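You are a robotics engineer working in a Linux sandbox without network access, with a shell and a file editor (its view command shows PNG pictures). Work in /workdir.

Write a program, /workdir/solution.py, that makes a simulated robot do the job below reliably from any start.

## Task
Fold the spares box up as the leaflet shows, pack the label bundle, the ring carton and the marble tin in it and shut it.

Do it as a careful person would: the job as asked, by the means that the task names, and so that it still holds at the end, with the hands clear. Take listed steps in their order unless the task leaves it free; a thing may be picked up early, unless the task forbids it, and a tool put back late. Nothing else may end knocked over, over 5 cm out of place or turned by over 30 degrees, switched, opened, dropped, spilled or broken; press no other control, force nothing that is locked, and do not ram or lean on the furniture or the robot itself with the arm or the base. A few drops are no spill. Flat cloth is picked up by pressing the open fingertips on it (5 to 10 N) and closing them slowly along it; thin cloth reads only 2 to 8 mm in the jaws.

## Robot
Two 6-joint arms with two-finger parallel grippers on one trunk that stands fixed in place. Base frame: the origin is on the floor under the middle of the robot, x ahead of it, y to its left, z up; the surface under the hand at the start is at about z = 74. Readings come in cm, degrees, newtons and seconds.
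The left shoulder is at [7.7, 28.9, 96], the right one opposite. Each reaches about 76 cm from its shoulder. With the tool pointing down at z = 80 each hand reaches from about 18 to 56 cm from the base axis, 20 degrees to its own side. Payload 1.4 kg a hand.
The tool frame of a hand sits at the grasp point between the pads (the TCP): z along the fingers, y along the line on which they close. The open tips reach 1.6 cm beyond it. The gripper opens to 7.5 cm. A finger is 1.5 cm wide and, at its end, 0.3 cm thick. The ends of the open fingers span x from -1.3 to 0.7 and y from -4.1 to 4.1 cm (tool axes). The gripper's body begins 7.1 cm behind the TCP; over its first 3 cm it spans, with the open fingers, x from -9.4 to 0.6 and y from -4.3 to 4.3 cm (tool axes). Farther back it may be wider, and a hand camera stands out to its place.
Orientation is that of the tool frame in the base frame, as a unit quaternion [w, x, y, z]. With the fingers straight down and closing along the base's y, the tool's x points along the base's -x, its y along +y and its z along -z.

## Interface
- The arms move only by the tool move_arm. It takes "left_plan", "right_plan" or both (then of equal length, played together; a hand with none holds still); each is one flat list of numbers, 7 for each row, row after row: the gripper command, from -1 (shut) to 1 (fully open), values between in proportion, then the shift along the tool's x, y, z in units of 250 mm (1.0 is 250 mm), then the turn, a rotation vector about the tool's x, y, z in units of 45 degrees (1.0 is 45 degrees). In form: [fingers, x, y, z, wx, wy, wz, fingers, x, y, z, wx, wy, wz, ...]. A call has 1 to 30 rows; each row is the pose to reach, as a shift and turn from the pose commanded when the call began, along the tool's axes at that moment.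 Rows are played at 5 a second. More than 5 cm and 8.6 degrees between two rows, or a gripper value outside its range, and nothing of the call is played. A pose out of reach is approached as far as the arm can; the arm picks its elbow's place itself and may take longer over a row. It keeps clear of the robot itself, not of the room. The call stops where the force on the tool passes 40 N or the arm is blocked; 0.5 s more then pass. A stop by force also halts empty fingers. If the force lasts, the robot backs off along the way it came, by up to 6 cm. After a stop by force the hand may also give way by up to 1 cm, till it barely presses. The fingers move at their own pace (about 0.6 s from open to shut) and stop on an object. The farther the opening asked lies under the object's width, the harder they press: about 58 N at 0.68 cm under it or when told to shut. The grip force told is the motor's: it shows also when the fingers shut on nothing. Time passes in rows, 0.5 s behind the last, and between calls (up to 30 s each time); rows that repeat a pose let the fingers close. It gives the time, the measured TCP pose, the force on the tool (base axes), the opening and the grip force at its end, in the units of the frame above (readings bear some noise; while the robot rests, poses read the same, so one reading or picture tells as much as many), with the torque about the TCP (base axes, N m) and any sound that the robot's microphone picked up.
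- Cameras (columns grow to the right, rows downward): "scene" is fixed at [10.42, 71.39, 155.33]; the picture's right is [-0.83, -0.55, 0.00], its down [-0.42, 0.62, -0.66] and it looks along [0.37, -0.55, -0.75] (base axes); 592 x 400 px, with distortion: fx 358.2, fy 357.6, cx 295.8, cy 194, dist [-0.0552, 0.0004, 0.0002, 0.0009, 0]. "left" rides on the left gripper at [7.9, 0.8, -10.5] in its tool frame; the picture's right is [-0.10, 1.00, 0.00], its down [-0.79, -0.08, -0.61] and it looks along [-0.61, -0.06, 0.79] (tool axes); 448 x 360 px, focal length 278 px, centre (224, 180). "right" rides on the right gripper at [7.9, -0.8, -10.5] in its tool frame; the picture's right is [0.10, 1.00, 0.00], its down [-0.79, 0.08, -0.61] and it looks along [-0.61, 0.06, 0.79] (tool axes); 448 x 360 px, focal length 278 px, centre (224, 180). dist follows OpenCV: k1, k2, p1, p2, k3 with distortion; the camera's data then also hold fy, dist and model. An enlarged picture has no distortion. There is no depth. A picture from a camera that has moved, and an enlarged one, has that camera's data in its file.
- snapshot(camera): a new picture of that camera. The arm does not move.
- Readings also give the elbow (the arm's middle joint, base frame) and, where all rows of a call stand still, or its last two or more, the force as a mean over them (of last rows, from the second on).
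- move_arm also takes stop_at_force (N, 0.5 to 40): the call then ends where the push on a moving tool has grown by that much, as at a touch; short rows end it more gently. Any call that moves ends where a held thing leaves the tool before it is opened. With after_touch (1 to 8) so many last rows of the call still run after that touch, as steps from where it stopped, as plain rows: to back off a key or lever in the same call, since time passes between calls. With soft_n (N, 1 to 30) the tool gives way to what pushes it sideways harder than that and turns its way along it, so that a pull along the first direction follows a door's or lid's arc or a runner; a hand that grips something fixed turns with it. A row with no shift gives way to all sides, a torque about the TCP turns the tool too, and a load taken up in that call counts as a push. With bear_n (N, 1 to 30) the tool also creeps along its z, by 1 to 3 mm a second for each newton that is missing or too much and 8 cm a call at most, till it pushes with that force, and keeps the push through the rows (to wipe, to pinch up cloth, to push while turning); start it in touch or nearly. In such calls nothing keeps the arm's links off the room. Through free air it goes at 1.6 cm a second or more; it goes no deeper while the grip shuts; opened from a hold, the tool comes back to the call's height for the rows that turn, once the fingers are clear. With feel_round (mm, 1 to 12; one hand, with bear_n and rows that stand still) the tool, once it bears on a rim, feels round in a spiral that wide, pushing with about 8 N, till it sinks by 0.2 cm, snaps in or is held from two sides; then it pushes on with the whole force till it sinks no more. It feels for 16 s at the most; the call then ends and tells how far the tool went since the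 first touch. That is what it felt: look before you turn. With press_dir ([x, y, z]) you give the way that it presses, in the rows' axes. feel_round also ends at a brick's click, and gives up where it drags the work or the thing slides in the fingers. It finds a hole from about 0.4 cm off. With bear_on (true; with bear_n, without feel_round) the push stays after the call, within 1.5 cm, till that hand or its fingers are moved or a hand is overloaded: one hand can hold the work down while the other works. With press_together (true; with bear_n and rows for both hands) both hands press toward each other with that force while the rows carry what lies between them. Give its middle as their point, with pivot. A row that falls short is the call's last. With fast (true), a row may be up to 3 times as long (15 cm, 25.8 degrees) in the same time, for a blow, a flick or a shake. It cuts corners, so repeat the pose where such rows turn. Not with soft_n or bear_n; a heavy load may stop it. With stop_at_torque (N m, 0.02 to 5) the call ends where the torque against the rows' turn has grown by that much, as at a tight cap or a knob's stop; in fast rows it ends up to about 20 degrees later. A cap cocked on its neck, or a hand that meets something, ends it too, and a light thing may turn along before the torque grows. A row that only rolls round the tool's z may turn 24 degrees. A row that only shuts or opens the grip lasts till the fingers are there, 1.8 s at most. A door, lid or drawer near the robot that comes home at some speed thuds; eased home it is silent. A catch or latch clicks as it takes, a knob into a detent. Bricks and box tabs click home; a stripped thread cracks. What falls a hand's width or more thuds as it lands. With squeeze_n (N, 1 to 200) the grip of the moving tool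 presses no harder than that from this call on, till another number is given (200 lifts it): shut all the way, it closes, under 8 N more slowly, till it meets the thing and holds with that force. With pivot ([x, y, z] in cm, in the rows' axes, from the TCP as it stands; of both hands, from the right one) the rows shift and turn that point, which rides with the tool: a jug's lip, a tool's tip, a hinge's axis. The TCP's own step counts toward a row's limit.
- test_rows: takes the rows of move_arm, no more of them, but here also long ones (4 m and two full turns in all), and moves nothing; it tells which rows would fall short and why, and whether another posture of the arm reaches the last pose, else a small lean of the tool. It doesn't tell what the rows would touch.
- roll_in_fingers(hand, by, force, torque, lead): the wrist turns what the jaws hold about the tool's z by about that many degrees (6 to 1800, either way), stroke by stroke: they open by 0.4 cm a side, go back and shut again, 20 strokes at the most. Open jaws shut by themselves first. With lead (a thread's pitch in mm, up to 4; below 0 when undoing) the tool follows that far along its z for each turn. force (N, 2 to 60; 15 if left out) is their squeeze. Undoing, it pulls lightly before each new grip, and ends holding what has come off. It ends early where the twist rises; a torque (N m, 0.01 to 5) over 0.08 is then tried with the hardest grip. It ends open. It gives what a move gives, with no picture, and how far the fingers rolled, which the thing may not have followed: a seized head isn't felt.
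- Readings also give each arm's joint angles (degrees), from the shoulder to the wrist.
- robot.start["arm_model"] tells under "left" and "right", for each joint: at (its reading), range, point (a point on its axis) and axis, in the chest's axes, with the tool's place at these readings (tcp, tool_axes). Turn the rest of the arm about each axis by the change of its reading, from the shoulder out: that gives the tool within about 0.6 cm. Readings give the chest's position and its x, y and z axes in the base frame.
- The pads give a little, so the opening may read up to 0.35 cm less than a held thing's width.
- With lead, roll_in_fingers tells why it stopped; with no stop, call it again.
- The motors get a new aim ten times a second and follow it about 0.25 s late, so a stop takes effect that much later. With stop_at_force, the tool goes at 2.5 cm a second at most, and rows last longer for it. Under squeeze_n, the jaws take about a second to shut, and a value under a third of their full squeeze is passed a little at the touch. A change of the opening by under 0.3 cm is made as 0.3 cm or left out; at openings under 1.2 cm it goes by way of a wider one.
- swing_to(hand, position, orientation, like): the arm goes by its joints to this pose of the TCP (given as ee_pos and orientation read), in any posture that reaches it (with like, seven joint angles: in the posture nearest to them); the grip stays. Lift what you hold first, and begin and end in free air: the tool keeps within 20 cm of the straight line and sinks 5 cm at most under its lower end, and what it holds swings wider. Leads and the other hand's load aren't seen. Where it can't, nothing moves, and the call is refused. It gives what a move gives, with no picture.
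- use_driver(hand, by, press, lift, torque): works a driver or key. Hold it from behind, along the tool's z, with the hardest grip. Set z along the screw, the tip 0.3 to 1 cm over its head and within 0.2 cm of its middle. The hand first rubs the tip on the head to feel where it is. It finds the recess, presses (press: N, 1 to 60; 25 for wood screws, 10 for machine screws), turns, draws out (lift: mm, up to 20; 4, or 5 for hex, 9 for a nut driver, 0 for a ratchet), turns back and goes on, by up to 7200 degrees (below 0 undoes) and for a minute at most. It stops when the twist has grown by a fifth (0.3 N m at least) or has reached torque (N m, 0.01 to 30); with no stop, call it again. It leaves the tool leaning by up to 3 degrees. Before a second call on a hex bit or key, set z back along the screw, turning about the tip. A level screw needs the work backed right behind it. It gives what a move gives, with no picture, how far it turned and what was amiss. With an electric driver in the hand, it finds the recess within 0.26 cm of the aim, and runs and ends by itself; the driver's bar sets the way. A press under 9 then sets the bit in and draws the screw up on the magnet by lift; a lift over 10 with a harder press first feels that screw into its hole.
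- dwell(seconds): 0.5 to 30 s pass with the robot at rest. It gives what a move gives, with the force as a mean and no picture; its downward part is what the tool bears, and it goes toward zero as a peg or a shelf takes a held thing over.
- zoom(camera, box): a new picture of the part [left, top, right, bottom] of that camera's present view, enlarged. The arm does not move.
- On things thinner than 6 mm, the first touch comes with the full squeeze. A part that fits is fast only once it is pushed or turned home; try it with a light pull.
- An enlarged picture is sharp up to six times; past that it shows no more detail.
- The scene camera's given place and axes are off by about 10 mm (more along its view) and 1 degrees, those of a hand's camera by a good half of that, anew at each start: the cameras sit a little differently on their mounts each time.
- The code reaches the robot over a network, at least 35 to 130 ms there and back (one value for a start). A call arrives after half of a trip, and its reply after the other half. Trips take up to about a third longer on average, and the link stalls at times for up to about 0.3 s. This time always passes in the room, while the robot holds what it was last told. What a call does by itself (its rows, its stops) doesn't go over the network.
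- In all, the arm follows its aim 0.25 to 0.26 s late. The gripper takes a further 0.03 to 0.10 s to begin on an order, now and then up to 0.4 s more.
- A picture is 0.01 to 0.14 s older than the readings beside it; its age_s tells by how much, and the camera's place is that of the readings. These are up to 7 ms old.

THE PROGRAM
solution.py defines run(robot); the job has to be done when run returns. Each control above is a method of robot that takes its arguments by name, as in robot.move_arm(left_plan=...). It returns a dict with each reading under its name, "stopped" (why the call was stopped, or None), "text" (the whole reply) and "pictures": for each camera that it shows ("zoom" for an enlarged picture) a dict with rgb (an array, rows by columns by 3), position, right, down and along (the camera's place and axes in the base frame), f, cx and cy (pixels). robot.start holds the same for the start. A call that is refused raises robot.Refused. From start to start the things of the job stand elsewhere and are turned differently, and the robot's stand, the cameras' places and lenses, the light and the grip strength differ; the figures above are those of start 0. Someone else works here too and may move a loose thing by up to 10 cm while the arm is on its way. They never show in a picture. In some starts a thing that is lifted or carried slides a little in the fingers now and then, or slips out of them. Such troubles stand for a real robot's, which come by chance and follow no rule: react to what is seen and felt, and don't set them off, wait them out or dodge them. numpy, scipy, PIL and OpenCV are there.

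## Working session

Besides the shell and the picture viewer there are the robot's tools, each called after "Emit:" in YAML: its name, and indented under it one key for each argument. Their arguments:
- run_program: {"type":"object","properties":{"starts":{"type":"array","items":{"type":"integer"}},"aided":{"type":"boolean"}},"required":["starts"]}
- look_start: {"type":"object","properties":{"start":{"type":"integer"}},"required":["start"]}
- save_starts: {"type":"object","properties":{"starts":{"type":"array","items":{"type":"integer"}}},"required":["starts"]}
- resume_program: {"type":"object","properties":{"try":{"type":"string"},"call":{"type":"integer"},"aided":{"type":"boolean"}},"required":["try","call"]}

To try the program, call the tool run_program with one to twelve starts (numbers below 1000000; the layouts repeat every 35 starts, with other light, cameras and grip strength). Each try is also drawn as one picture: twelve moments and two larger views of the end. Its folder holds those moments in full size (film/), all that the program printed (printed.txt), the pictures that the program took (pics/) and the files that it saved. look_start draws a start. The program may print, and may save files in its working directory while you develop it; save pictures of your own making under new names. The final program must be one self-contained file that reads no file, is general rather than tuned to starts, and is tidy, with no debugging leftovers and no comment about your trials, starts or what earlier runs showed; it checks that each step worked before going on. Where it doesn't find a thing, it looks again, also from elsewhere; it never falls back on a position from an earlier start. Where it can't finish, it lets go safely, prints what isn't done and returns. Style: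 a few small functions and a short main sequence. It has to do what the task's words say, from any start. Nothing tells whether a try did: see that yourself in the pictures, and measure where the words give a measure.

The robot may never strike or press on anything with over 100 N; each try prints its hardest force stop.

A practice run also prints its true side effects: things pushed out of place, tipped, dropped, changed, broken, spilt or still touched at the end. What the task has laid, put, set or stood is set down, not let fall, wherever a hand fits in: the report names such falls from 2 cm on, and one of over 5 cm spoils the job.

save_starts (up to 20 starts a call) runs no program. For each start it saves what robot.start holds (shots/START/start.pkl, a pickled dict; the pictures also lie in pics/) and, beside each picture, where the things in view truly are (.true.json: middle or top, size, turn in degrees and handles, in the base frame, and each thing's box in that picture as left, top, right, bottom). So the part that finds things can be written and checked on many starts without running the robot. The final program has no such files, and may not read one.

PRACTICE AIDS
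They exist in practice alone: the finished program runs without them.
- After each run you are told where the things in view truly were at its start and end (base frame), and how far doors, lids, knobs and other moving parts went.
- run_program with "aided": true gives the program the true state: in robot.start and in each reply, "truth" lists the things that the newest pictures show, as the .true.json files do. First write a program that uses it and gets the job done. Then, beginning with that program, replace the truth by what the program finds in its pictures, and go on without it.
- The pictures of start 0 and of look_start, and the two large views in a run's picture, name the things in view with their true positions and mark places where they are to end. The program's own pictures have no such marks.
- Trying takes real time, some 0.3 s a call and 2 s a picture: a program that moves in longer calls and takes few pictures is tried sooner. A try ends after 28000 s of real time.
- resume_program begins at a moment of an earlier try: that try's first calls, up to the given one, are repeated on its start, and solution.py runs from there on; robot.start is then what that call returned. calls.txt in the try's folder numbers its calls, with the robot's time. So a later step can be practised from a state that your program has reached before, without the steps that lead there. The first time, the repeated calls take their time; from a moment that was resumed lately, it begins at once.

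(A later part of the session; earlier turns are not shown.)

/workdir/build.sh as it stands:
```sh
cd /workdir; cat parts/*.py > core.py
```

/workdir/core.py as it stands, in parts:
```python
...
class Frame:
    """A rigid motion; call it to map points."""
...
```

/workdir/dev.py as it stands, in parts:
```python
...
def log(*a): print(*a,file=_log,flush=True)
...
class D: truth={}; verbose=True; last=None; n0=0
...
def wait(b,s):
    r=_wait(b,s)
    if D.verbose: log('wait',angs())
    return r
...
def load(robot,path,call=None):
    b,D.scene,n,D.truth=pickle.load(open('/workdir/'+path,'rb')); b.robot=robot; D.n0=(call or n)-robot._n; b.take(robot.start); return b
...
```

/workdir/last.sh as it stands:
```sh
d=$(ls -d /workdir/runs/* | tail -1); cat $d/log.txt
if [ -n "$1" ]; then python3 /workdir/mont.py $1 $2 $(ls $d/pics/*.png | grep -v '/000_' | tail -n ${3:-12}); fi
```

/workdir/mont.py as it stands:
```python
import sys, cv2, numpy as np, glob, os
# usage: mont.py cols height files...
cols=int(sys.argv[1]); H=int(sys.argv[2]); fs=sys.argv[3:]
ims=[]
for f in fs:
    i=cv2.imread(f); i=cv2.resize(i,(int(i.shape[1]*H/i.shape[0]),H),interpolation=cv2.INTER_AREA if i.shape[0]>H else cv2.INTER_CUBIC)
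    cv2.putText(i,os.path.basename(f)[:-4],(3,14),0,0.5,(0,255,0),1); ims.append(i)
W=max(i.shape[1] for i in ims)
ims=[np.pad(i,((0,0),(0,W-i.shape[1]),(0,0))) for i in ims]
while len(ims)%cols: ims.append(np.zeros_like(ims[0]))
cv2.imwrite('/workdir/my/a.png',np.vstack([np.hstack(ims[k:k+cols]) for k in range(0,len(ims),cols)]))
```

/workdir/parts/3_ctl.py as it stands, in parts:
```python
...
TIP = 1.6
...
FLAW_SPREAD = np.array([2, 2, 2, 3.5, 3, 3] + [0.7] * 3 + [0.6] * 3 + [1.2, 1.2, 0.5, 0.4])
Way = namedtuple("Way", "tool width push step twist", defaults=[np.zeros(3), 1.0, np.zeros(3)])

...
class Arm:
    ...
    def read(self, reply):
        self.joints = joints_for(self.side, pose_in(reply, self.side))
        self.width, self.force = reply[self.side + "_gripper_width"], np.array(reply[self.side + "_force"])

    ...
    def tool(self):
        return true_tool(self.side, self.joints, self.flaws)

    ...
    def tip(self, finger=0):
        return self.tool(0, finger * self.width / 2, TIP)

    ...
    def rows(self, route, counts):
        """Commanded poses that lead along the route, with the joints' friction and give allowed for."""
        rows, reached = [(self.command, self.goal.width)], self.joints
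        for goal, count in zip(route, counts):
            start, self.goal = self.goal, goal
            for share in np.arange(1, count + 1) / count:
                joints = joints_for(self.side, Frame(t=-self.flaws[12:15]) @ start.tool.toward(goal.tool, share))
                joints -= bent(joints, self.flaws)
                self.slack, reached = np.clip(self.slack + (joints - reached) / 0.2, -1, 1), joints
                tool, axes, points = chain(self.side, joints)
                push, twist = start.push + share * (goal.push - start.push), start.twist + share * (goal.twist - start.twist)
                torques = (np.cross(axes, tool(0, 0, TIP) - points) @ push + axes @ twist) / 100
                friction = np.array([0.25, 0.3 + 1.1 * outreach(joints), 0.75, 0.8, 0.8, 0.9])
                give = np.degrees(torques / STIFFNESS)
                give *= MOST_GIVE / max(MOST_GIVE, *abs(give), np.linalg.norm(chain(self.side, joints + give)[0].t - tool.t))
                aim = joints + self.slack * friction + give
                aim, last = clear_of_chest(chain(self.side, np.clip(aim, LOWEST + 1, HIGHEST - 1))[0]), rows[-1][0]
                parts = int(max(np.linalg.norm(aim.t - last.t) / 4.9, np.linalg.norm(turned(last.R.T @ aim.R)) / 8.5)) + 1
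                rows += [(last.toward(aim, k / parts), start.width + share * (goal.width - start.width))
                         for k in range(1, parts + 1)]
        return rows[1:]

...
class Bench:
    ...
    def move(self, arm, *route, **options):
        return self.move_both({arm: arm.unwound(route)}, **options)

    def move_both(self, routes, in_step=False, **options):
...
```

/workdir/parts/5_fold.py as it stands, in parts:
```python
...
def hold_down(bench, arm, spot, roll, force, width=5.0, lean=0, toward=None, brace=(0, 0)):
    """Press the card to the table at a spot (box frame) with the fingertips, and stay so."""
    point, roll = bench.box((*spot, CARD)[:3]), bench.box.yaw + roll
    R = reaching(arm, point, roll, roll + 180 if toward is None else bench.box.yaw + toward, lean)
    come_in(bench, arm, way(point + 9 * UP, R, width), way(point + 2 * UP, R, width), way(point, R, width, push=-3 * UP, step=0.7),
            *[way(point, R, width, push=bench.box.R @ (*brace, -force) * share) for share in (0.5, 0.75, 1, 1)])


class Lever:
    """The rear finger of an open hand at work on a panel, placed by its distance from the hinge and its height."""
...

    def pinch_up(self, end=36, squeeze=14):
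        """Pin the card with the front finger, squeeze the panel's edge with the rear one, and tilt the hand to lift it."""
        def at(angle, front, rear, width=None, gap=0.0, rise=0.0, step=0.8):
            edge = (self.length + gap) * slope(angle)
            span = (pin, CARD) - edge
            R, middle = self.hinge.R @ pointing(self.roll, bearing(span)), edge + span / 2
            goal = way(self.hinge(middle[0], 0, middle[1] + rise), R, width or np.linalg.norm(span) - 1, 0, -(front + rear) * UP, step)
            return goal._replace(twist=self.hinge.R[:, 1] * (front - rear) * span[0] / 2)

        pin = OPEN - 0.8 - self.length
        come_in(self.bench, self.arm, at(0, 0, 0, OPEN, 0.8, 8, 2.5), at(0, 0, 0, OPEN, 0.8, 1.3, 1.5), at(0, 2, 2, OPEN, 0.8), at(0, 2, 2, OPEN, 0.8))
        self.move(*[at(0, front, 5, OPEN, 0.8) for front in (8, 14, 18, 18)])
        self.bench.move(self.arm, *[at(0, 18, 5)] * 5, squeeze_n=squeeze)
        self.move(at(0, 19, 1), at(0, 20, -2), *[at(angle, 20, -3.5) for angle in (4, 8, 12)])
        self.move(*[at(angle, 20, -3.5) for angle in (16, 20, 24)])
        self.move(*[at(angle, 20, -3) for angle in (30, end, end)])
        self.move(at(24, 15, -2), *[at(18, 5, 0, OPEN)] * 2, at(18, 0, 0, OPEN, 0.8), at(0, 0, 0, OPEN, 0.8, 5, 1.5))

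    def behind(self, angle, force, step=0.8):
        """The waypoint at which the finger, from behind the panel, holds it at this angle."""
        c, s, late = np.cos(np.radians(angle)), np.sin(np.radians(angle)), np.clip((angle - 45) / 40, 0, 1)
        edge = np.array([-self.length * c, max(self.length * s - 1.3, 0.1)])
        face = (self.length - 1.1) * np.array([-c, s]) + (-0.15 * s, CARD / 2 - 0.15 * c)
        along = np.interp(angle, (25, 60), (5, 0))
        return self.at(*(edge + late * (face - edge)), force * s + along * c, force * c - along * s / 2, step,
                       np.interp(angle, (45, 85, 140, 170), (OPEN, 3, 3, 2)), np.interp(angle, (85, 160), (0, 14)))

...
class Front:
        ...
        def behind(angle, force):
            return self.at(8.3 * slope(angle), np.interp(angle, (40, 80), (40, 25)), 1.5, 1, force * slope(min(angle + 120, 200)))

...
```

Emit:
resume_program:
  try: "runs/088_start12"
  call: 209
  aided: true

```text
start 12: the program ran to its end; ended at 562 s after 28 calls; force stops 0; side effects: none; picture: runs/090_start12/film.png
truly, at the start (base frame, cm): spares box middle [37.0, 8.7, 74.1], turned -16.0 degrees; label bundle middle [49.8, -15.4, 74.9], turned -49.0 degrees; spares box inside top [37.1, 8.8, 74.3], turned -16.0 degrees; ring carton middle [26.5, -29.8, 75.0], turned 70.0 degrees; marble tin middle [33.3, -19.5, 75.0], turned 25.0 degrees; spindle gear middle [38.9, -33.5, 77.5], turned -90.0 degrees; spares box left front ear middle [21.8, 2.2, 74.1], turned to -0.0 degrees (shut 90.0, open 0.0); spares box left side middle [24.7, 12.3, 74.1], turned to 0.0 degrees (shut 90.0, open 0.0); spares box inner wall middle [32.4, -7.2, 74.1], turned to -0.0 degrees (shut 90.0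, open 0.0); spindle gear middle [47.4, -33.5, 77.5], turned -90.0 degrees; spares box front wall middle [34.0, -1.5, 74.1], turned to -0.0 degrees (shut 90.0, open 0.0); spares box wall top middle [33.2, -4.3, 74.1], turned to -0.0 degrees (shut 90.0, open 0.0); big gear middle [29.4, -41.5, 77.0], turned -90.0 degrees; spares box left back ear middle [27.7, 22.4, 74.1], turned to 0.0 degrees (shut 90.0, open 0.0); idler gear middle [40.4, -42.5, 75.4], turned -90.0 degrees; spares box right front ear middle [46.3, -5.0, 74.1], turned to -0.0 degrees (shut 90.0, open 0.0)
truly, at the end (base frame, cm): spares box middle [38.2, 4.4, 74.2], turned 2.0 degrees; label bundle middle [49.8, -15.4, 74.9], turned -49.0 degrees; spares box inside top [38.2, 4.6, 74.3], turned 2.0 degrees; ring carton middle [26.5, -29.8, 75.0], turned 70.0 degrees; marble tin middle [33.3, -19.5, 75.0], turned 25.0 degrees; spares box wall top middle [38.5, -3.2, 79.4], turned to 90.9 degrees (shut 90.0, open 0.0); spares box front wall middle [38.5, -3.5, 76.8], turned to 89.5 degrees (shut 90.0, open 0.0); spares box inner wall middle [38.5, -2.8, 76.8], turned to 88.3 degrees (shut 90.0, open 0.0); spares box lid flap middle [37.1, 34.6, 74.2], turned to 2.5 degrees (shut 90.0, open 0.0); spares box lid middle [37.5, 25.0, 74.1], turned to 0.0 degrees (shut 90.0, open 0.0); spares box left side middle [28.0, 4.0, 76.8], turned to 89.3 degrees (shut 90.0, open 0.0); spares box right side middle [48.4, 4.8, 76.8], turned to 89.3 degrees (shut 90.0, open 0.0); spares box right lid wing middle [49.2, 25.8, 74.2], turned to 0.1 degrees (shut 90.0, open 0.0); spares box left lid wing middle [25.7, 24.9, 74.2], turned to 0.1 degrees (shut 90.0, open 0.0); filling nozzle middle [40.9, 58.0, 76.5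], turned -90.0 degrees; filling nozzle middle [33.4, 58.0, 76.5], turned -90.0 degrees
truly, parts that move: spares box left front ear turns from 90 (shut) to 0 (open) degrees: -0 at the start, -0 to -0 on the way, -0 at the end; spares box left side turns from 90 (shut) to 0 (open) degrees: 0 at the start, 0 to 89.3 on the way, 89.3 at the end; spares box inner wall turns from 90 (shut) to 0 (open) degrees: -0 at the start, -0 to 88.3 on the way, 88.3 at the end; spares box front wall turns from 90 (shut) to 0 (open) degrees: -0 at the start, -0 to 89.5 on the way, 89.5 at the end; spares box wall top turns from 90 (shut) to 0 (open) degrees: -0 at the start, -0 to 90.9 on the way, 90.9 at the end; spares box left back ear turns from 90 (shut) to 0 (open) degrees: 0 at the start, 0 to 92.5 on the way, 92.3 at the end; spares box right front ear turns from 90 (shut) to 0 (open) degrees: -0 at the start, -0 to -0 on the way, -0 at the end; spares box lid flap turns from 90 (shut) to 0 (open) degrees: 0 at the start, 0 to 2.5 on the way, 2.5 at the end
```

```bash
cd /workdir; ./last.sh
```

```text
A
    0.6 w 7.35 g 10.2 rear [-4.68 -0.38] front [ 2.67 -0.08] F [-4. -2. 20.]
    3.8 w 7.35 g 8.9 rear [-4.75  0.01] front [2.6  0.03] F [-3. -0. 14.]
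    7.4 w 7.24 g 7.6 rear [-4.71  0.29] front [2.52 0.04] F [-2. -0.  9.]
    0.4 w 5.81 g 0.1 rear [-3.95  0.42] front [ 1.84 -0.  ] F [-1. -0. 14.]
    0.4 w 4.6 g 0.0 rear [-2.92  0.4 ] front [1.66 0.01] F [-1. -3. 13.]
    0.4 w 3.39 g 0.0 rear [-1.92  0.36] front [ 1.45 -0.01] F [-1. -2. 14.]
    0.4 w 7.5 g 0.1 rear [-5.73  4.94] front [1.77 5.04] F [ 4. -0.  1.]
B
    0.0 w 5.15 g 9.8 rear [-3.91 -0.31] front [ 1.24 -0.21] F [ 1. -0. 25.]
    0.1 w 3.15 g 0.1 rear [-2.62  0.06] front [ 0.53 -0.12] F [-0. -2. 21.]
    0.1 w 7.46 g 0.0 rear [-5.71  4.86] front [1.75 4.98] F [5. 0. 0.]
C
    0.0 w 6.4 g 13.1 rear [-4.34 -0.25] front [ 2.05 -0.02] F [-1.  1. 16.]
    2.5 w 4.0 g 0.1 rear [-2.26  1.55] front [1.46 0.08] F [-0. -1. 15.]
    2.5 w 7.48 g 0.0 rear [-5.37  4.94] front [2.1  5.17] F [ 1. -0. -2.]
D
    0.7 w 6.34 g 17.4 rear [-4.71 -0.33] front [ 1.63 -0.33] F [-3.  1. 23.]
    0.1 w 3.15 g 0.0 rear [-1.41  1.26] front [1.5  0.05] F [-0.  1. 16.]
    0.1 w 7.5 g 0.1 rear [-4.07  4.96] front [3.42 5.28] F [ 2.  1. -0.]
237 survey [38.2,4.4 2] lfe=90 ls=89 iw=88 fw=90 wt=91 lbe=92 rfe=90 rbe=88 rs=89 lf=2
```

```bash
cd /workdir; python3 - <<'E'
s=open('parts/5_fold.py').read()
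i=s.index('    def pinch_up'); j=s.index('    def behind(self')
s=s[:i]+s[j:]
open('parts/5_fold.py','w').write(s)
s=open('parts/3_ctl.py').read()
s=s.replace('Way = namedtuple("Way", "tool width push step twist", defaults=[np.zeros(3), 1.0, np.zeros(3)])','Way = namedtuple("Way", "tool width push step", defaults=[np.zeros(3), 1.0])')
s=s.replace('''                push, twist = start.push + share * (goal.push - start.push), start.twist + share * (goal.twist - start.twist)
                torques = (np.cross(axes, tool(0, 0, TIP) - points) @ push + axes @ twist) / 100
''','''                torques = np.cross(axes, tool(0, 0, TIP) - points) @ (start.push + share * (goal.push - start.push)) / 100
''')
open('parts/3_ctl.py','w').write(s)
E
sh build.sh
cat > solution.py <<'E'
import sys; sys.path.insert(0,'/workdir')
from dev import *
core.measure_box=measure_cheat
def ex(L,tag): log('   ',tag,D.now.get('left lid wing',{}).get('now'),'tip',L.tip().round(2),'F',(L.hinge.R.T@L.arm.force).round(),D.now.get('spares box',{}).get('centre'))
def both(L,*route,k=0.6):
    x=L.hinge.R[:,0]
    L.bench.move_both({L.arm:route,L.bench.right:[L.hold._replace(push=L.hold.push-k*(w.push@x)*x) for w in route]},in_step=True)
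def seat(L,grip):
    at,length=L.at,L.length
    both(L,at(-0.8-length,1.3),*[at(-0.8-length,0,0,-4,0.5)]*2); ex(L,'down')
    u,z=L.tip(); gap=np.clip(-length-u,0,2.5); S=Frame(t=-gap*L.hinge.R[:,0])
    L.hinge=S@L.hinge; L.hold=L.hold._replace(tool=S@L.hold.tool); u,z=L.tip(); x=L.hinge.R[:,0]
    L.bench.move_both({L.arm:[at(u,z,f,-4) for f in (0,0,1,3,3,6,grip,grip)],L.bench.right:[L.hold._replace(push=L.hold.push-f*x) for f in (3,6,8,9,9,8,0.6*grip,0.6*grip)]},in_step=True); ex(L,'seat')
    u,z=L.tip(); shift=u+length
    def on_edge(angle,share=1):
        c, s, up = np.cos(np.radians(angle)), np.sin(np.radians(angle)), np.interp(angle, (0, 2, 12), (-1.5, 1, 2.7))
        return at(shift - length * c, z + length * s, share*(grip * c + up * s), up * c - 0.7 * grip * s)
    return on_edge
@guard
def run(robot):
    b=load(robot,'runs/088_start12/ck_shifted.pkl',209); D.now=D.truth; D.verbose=False
    L=Lever(b,b.left,("wing",-1),23,4.45,-90,4.5,10)
    b.move(b.left, L.at(-3, 10, step=3, width=3))
    hold_down(b,b.right,(1, 19.5), 190, 17.5, 0, 38, 80); L.hold=b.right.goal
    b.move(b.left,L.at(2 - L.length, 8, step=2.5, width=3), L.at(1 - L.length, 3.5, step=2, width=5))
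    for top in (12,14,18,24,36):
        e=seat(L,10.5)
        both(L,*map(e,top*np.linspace(0,1,10)**1.3)); ex(L,'up')
        b.wait(1.5); ex(L,'held')
        if L.tip()[0]>-2: both(L,L.at(-3,4.5)); both(L,L.at(-6,3)); ex(L,'slipped'); continue
        both(L,e(top*.7),e(top*.4,.7),e(top*.2,.4),e(top*.2,0),L.at(-0.8-L.length,0.5)); ex(L,'released')
E
```

```text
(no output)
```

Emit:
resume_program:
  try: "runs/088_start12"
  call: 209
  aided: true

```text
start 12: the program ran to its end; ended at 522 s after 7 calls; force stops 0; side effects: sp box lid is still touched; picture: runs/091_start12/film.png
truly, at the start (base frame, cm): spares box middle [37.0, 8.7, 74.1], turned -16.0 degrees; label bundle middle [49.8, -15.4, 74.9], turned -49.0 degrees; spares box inside top [37.1, 8.8, 74.3], turned -16.0 degrees; ring carton middle [26.5, -29.8, 75.0], turned 70.0 degrees; marble tin middle [33.3, -19.5, 75.0], turned 25.0 degrees; spindle gear middle [38.9, -33.5, 77.5], turned -90.0 degrees; spares box left front ear middle [21.8, 2.2, 74.1], turned to -0.0 degrees (shut 90.0, open 0.0); spares box left side middle [24.7, 12.3, 74.1], turned to 0.0 degrees (shut 90.0, open 0.0); spares box inner wall middle [32.4, -7.2, 74.1], turned to -0.0 degrees (shut 90.0, open 0.0); spindle gear middle [47.4, -33.5, 77.5], turned -90.0 degrees; spares box front wall middle [34.0, -1.5, 74.1], turned to -0.0 degrees (shut 90.0, open 0.0); spares box wall top middle [33.2, -4.3, 74.1], turned to -0.0 degrees (shut 90.0, open 0.0); big gear middle [29.4, -41.5, 77.0], turned -90.0 degrees; spares box left back ear middle [27.7, 22.4, 74.1], turned to 0.0 degrees (shut 90.0, open 0.0); idler gear middle [40.4, -42.5, 75.4], turned -90.0 degrees; spares box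 right front ear middle [46.3, -5.0, 74.1], turned to -0.0 degrees (shut 90.0, open 0.0)
truly, at the end (base frame, cm): spares box middle [38.3, 4.8, 74.1], turned 1.0 degrees; label bundle middle [49.8, -15.4, 74.9], turned -49.0 degrees; spares box inside top [38.2, 4.9, 74.3], turned 1.0 degrees; ring carton middle [26.5, -29.8, 75.0], turned 70.0 degrees; marble tin middle [33.3, -19.5, 75.0], turned 25.0 degrees; spares box lid middle [38.0, 25.4, 74.1], turned to 0.0 degrees (shut 90.0, open 0.0); spares box back wall middle [38.1, 15.3, 74.1], turned to -0.0 degrees (shut 90.0, open 0.0); spares box lid flap middle [37.9, 35.0, 74.2], turned to 0.0 degrees (shut 90.0, open 0.0); spares box left lid wing middle [26.3, 25.6, 74.2], turned to 0.0 degrees (shut 90.0, open 0.0); spares box left back ear middle [30.9, 12.1, 76.8], turned to 92.5 degrees (shut 90.0, open 0.0); spares box right lid wing middle [49.7, 25.8, 74.2], turned to 0.1 degrees (shut 90.0, open 0.0); spares box right back ear middle [45.4, 12.5, 76.8], turned to 88.3 degrees (shut 90.0, open 0.0); spares box left side middle [28.1, 4.6, 76.8], turned to 89.3 degrees (shut 90.0, open 0.0); spares box right side middle [48.4, 4.9, 76.8], turned to 89.3 degrees (shut 90.0, open 0.0); spares box inner wall middle [38.3, -2.5, 76.8], turned to 88.3 degrees (shut 90.0, open 0.0); spares box wall top middle [38.3, -2.8, 79.4], turned to 90.9 degrees (shut 90.0, open 0.0)
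truly, parts that move: spares box left front ear turns from 90 (shut) to 0 (open) degrees: -0 at the start, -0 to -0 on the way, -0 at the end; spares box left side turns from 90 (shut) to 0 (open) degrees: 0 at the start, 0 to 89.3 on the way, 89.3 at the end; spares box inner wall turns from 90 (shut) to 0 (open) degrees: -0 at the start, -0 to 88.3 on the way, 88.3 at the end; spares box front wall turns from 90 (shut) to 0 (open) degrees: -0 at the start, -0 to 89.5 on the way, 89.5 at the end; spares box wall top turns from 90 (shut) to 0 (open) degrees: -0 at the start, -0 to 90.9 on the way, 90.9 at the end; spares box left back ear turns from 90 (shut) to 0 (open) degrees: 0 at the start, 0 to 92.5 on the way, 92.5 at the end; spares box right front ear turns from 90 (shut) to 0 (open) degrees: -0 at the start, -0 to -0 on the way, -0 at the end; spares box lid flap turns from 90 (shut) to 0 (open) degrees: 0 at the start, 0 to 0 on the way, 0 at the end
```

```bash
cd /workdir; ./last.sh
```

```text
    down 0.1 tip [-6.27 -0.34] F [-0.  0.  1.] [38.5, 4.7, 74.2]
    seat 0.0 tip [2.69 1.06] F [ 1. -1. -1.] [38.3, 4.7, 74.2]
STUCK stopped in row 17 (right hand): the arm was blocked; the commanded pose is now the measured one []
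run:28 both:7 mb:36 move_both:510 Stuck('stopped in row 17 (right hand): the arm was blocked; the commanded pose is now the measured one')
```

```bash
cd /workdir && ls && wc -l parts/*.py dev.py mock.py && cat parts/1_geo.py parts/3_ctl.py
```

```text
__pycache__
brief.sh
build.sh
coll.py
core.py
dev.py
devlib.py
fitk.py
kin.py
last.sh
lay.py
mock.py
mont.py
my
parts
pics
plan.py
rect.py
rect2.py
runs
shots
solution.py
start0
t1.py
t10.py
t11.py
t12.py
t13.py
t14.py
t15.py
t16.py
t17.py
t18.py
t2.py
t3.py
t4.py
t5.py
t6.py
t7.py
t8.py
t9.py
tmp
vis.py
  133 parts/1_geo.py
  236 parts/2_vis.py
  157 parts/3_ctl.py
  138 parts/4_cal.py
   13 parts/4z_survey.py
  294 parts/5_fold.py
   79 parts/6_lid.py
   61 parts/8_job.py
  110 dev.py
   54 mock.py
 1275 total
"""Fold the spares box as its leaflet shows, pack the three things in it and shut it.

Lengths are in cm, angles in degrees, forces in N. The box frame has its origin under the middle
of the box's floor, x across the box and y toward the lid.
"""
from collections import namedtuple

import cv2
import numpy as np
from scipy.optimize import least_squares
from scipy.spatial.transform import Rotation

TABLE = 74.0
UP = np.array([0.0, 0.0, 1.0])


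class Stuck(Exception):
    """A step of the job could not be done."""


# ---------------------------------------------------------------- frames

def turn(vector):
    """The rotation matrix of a rotation vector."""
    return Rotation.from_rotvec(np.radians(vector)).as_matrix()


def turned(matrix):
    """The rotation vector of a rotation matrix."""
    return np.degrees(Rotation.from_matrix(matrix).as_rotvec())


def heading(angle):
    return np.array([np.cos(np.radians(angle)), np.sin(np.radians(angle)), 0.0])


def bearing(vector):
    return np.degrees(np.arctan2(vector[1], vector[0]))


def wrap(angle):
    return (angle + 180) % 360 - 180


class Frame:
    """A rigid motion; call it to map points."""

    def __init__(self, R=np.eye(3), t=(0, 0, 0)):
        self.R, self.t = np.asarray(R, float), np.asarray(t, float)

    def __call__(self, *point):
        return np.asarray(point[0] if len(point) == 1 else point, float) @ self.R.T + self.t

    def __matmul__(self, other):
        return Frame(self.R @ other.R, self(other.t))

    @property
    def inv(self):
        return Frame(self.R.T, -self.R.T @ self.t)

    @property
    def yaw(self):
        return bearing(self.R[:, 0])

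    def toward(self, other, share):
        return Frame(self.R @ turn(share * turned(self.R.T @ other.R)), self.t + share * (other.t - self.t))


def on_table(x, y, yaw):
    return Frame(turn(yaw * UP), (x, y, TABLE))


def pointing(roll, lean=0.0, toward=0.0):
    """Fingers down with the tool's x along the bearing roll, their tips then swung toward a bearing."""
    return turn(lean * heading(toward - 90)) @ turn(roll * UP) @ np.diag([1.0, -1.0, -1.0])


# ---------------------------------------------------------------- the arms' geometry

SHOULDER = {"left": np.array([6.0, 30.0, 96.0]), "right": np.array([6.0, -30.0, 96.0])}
UPPER_ARM, FOREARM, WRIST, CRANK = 26.4, 25.22, 7.39, 13.76
HAND = np.array([4.43, 0.0, 16.63])
LOWEST = np.array([-140, -88, 22, -88, -88, -118])
HIGHEST = np.array([140, 118, 175, 88, 88, 118])
HAND_CORNERS = np.array([(x, s * y, z) for s in (-1, 1) for x, y, z in (
    (0.6, 4, 1.6), (0.6, 6.2, -4), (-9.2, 6.2, -4), (-9.2, 6.2, -7), (0.6, 6.2, -7), (9.5, 2, -10.5))])
CHEST = (16.6, 88)


def joints_for(side, tool):
    """The joint angles that give a tool frame; a place out of reach gives a straight arm."""
    wrist = tool(-HAND) - SHOULDER[side]
    swing = bearing(wrist)
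    out, along = heading(swing), tool.R[:, 2]
    pitch = np.arctan2(along @ out, along[2]) % (2 * np.pi)
    r, z = wrist @ out - 2.0 - WRIST * np.sin(pitch), wrist[2] - WRIST * np.cos(pitch)
    elbow = np.arccos(np.clip((r * r + z * z - UPPER_ARM ** 2 - FOREARM ** 2) / (2 * UPPER_ARM * FOREARM), -1, 1))
    lift = np.arctan2(r, z) - np.arctan2(FOREARM * np.sin(elbow), UPPER_ARM + FOREARM * np.cos(elbow))
    normal = out * np.cos(pitch) - UP * np.sin(pitch)
    roll = np.arctan2(np.cross(normal, tool.R[:, 0]) @ along, normal @ tool.R[:, 0])
    tilt = np.arcsin(np.clip(along @ heading(swing + 90), -1, 1))
    return np.degrees([0, lift, elbow, pitch - lift - elbow, tilt, roll]) + [swing, 0, CRANK, -CRANK, 0, 0]


def chain(side, joints):
    """The tool frame at these joint angles, each joint's axis and a point on it."""
    out, across = heading(joints[0]), heading(joints[0] + 90)
    pitch, (tilt, roll) = sum(joints[1:4]), np.radians(joints[4:])

    def way(angle):
        return out * np.sin(np.radians(angle)) + UP * np.cos(np.radians(angle))

    links = [SHOULDER[side], 2.0 * out, UPPER_ARM * way(joints[1]), FOREARM * way(joints[1] + joints[2] - CRANK),
             WRIST * way(pitch), np.zeros(3)]
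    points, normal = np.cumsum(links, axis=0), way(pitch + 90)
    z = way(pitch) * np.cos(tilt) + across * np.sin(tilt)
    x = normal * np.cos(roll) + np.cross(z, normal) * np.sin(roll)
    R = np.column_stack([x, np.cross(z, x), z])
    return Frame(R, points[-1] + R @ HAND), np.array([UP, across, across, across, -normal, z]), points


def leeway(side, tool):
    """How far the joints stay from their limits at this tool frame."""
    joints = joints_for(side, tool)
    return min(np.min(joints - LOWEST), np.min(HIGHEST - joints))


def clear_of_chest(tool):
    """The tool frame, moved forward as far as the robot needs to keep the hand off its chest."""
    corners = tool(HAND_CORNERS)
    return Frame(t=(np.max(CHEST[0] - corners[corners[:, 2] < CHEST[1], 0], initial=0), 0, 0)) @ tool


# ---------------------------------------------------------------- moving the arms

OPEN = 7.5
TIP = 1.6
MOST_GIVE = 11.8
STIFFNESS = np.array([80.0, 80.0, 80.0, 12.0, 10.0, 10.0])
FLAW_SPREAD = np.array([2, 2, 2, 3.5, 3, 3] + [0.7] * 3 + [0.6] * 3 + [1.2, 1.2, 0.5, 0.4])
Way = namedtuple("Way", "tool width push step", defaults=[np.zeros(3), 1.0])


def way(point, R, width=OPEN, finger=0, push=(0, 0, 0), step=2.5):
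    """A waypoint with a fingertip (finger -1 or 1 along the tool's y; 0 for their middle) at a point.

    There the hand is to push with the given force; it gets there in rows of step cm.
    """
    return Way(Frame(R, point - R @ (0, finger * width / 2, TIP)), width, np.asarray(push, float), step)


def pose_in(reply, side):
    w, x, y, z = reply[side + "_orientation"]
    return Frame(Rotation.from_quat([x, y, z, w]).as_matrix(), reply[side + "_ee_pos"])


def outreach(joints):
    return (UPPER_ARM * np.sin(np.radians(joints[1])) + FOREARM * np.sin(np.radians(joints[1] + joints[2] - CRANK))) / 40


def bent(joints, flaws):
    """How far the true joint angles lie from their readings."""
    return flaws[:6] + np.eye(6)[1] * (0.9 + flaws[15]) * outreach(joints)


def true_tool(side, joints, flaws):
    return Frame(t=flaws[12:15]) @ chain(side, joints + bent(joints, flaws))[0]


class Arm:
    """One arm: its readings, its commanded pose and the flaws that set the true hand apart from the readings.

    The flaws are six joint offsets, the camera's shift and turn on its mount, the arm's shift and its sag.
    """

    def __init__(self, side, start):
        self.side, self.flaws, self.slack = side, np.zeros(len(FLAW_SPREAD)), np.zeros(6)
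        self.mount = pose_in(start, side).inv @ stated_camera(start["pictures"][side])
        self.read(start)
        self.restart()

    def read(self, reply):
        self.joints = joints_for(self.side, pose_in(reply, self.side))
        self.width, self.force = reply[self.side + "_gripper_width"], np.array(reply[self.side + "_force"])

    def restart(self):
        """Take the present pose as the commanded one."""
        self.command = chain(self.side, self.joints)[0]
        self.goal = Way(self.tool, self.width, np.zeros(3), 1.0)

    @property
    def tool(self):
        return true_tool(self.side, self.joints, self.flaws)

    @property
    def camera(self):
        return self.tool @ nudged(self.mount, self.flaws[6:12])

    def tip(self, finger=0):
        return self.tool(0, finger * self.width / 2, TIP)

    def unwound(self, route):
        """The route with a waypoint halfway through each big turn, so that the wrist goes the way round that it can."""
        ways = []
        for start, goal in zip([self.goal, *route], route):
            if np.linalg.norm(turned(start.tool.R.T @ goal.tool.R)) > 100:
                halfway = chain(self.side, (joints_for(self.side, start.tool) + joints_for(self.side, goal.tool)) / 2)[0]
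                ways.append(goal._replace(tool=Frame(halfway.R, (start.tool.t + goal.tool.t) / 2)))
            ways.append(goal)
        return ways

    def counts(self, route):
        """The number of rows for each leg of a route."""
        legs = [(start.tool.inv @ goal.tool, goal.step) for start, goal in zip([self.goal, *route], route)]
        return [int(max(np.linalg.norm(leg.t), np.linalg.norm(turned(leg.R)) / 2.7) / step) + 1 for leg, step in legs]

    def rows(self, route, counts):
        """Commanded poses that lead along the route, with the joints' friction and give allowed for."""
        rows, reached = [(self.command, self.goal.width)], self.joints
        for goal, count in zip(route, counts):
            start, self.goal = self.goal, goal
            for share in np.arange(1, count + 1) / count:
                joints = joints_for(self.side, Frame(t=-self.flaws[12:15]) @ start.tool.toward(goal.tool, share))
                joints -= bent(joints, self.flaws)
                self.slack, reached = np.clip(self.slack + (joints - reached) / 0.2, -1, 1), joints
                tool, axes, points = chain(self.side, joints)
                torques = np.cross(axes, tool(0, 0, TIP) - points) @ (start.push + share * (goal.push - start.push)) / 100
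                friction = np.array([0.25, 0.3 + 1.1 * outreach(joints), 0.75, 0.8, 0.8, 0.9])
                give = np.degrees(torques / STIFFNESS)
                give *= MOST_GIVE / max(MOST_GIVE, *abs(give), np.linalg.norm(chain(self.side, joints + give)[0].t - tool.t))
                aim = joints + self.slack * friction + give
                aim, last = clear_of_chest(chain(self.side, np.clip(aim, LOWEST + 1, HIGHEST - 1))[0]), rows[-1][0]
                parts = int(max(np.linalg.norm(aim.t - last.t) / 4.9, np.linalg.norm(turned(last.R.T @ aim.R)) / 8.5)) + 1
                rows += [(last.toward(aim, k / parts), start.width + share * (goal.width - start.width))
                         for k in range(1, parts + 1)]
        return rows[1:]

    def plan(self, rows):
        numbers = []
        for pose, width in rows:
            step = self.command.inv @ pose
            numbers += [np.clip(2 * width / OPEN - 1, -1, 1), *step.t / 25, *turned(step.R) / 45]
        self.command = rows[-1][0]
        return [float(number) for number in numbers]


class Bench:
    """The robot, with what is known of the box: its place and its hinge angles."""

    def __init__(self, robot):
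        self.robot, self.box, self.angles = robot, None, {}
        self.left, self.right = Arm("left", robot.start), Arm("right", robot.start)

    def take(self, reply):
        for arm in (self.left, self.right):
            arm.read(reply)
        return reply

    def move(self, arm, *route, **options):
        return self.move_both({arm: arm.unwound(route)}, **options)

    def move_both(self, routes, in_step=False, **options):
        counts = {arm: arm.counts(route) for arm, route in routes.items()}
        rows = {arm: arm.rows(route, np.max(list(counts.values()), 0) if in_step else counts[arm])
                for arm, route in routes.items()}
        count, told = max(map(len, rows.values())), ""
        for first in range(0, count, 30):
            plans = {arm.side + "_plan": arm.plan((own + own[-1:] * count)[first:min(first + 30, count)])
                     for arm, own in rows.items()}
            reply = self.take(self.robot.move_arm(**plans, **options))
            if reply["stopped"] or "short by" in reply["text"]:
                for arm in routes:
                    arm.restart()
                raise Stuck(reply["stopped"] or "a pose was out of reach")
            told += reply["text"]
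        return told

    def recover(self, arm):
        """After a stop the robot's aim is known only roughly: give it a new one."""
        arm.command = chain(arm.side, arm.joints)[0]
        x, y, z, w = Rotation.from_matrix(arm.command.R).as_quat()
        self.take(self.robot.swing_to(hand=arm.side, position=arm.command.t.tolist(), orientation=[w, x, y, z]))

    def wait(self, seconds):
        return self.take(self.robot.dwell(seconds=seconds))

    def picture(self, camera):
        return self.robot.snapshot(camera=camera)["pictures"][camera]
```

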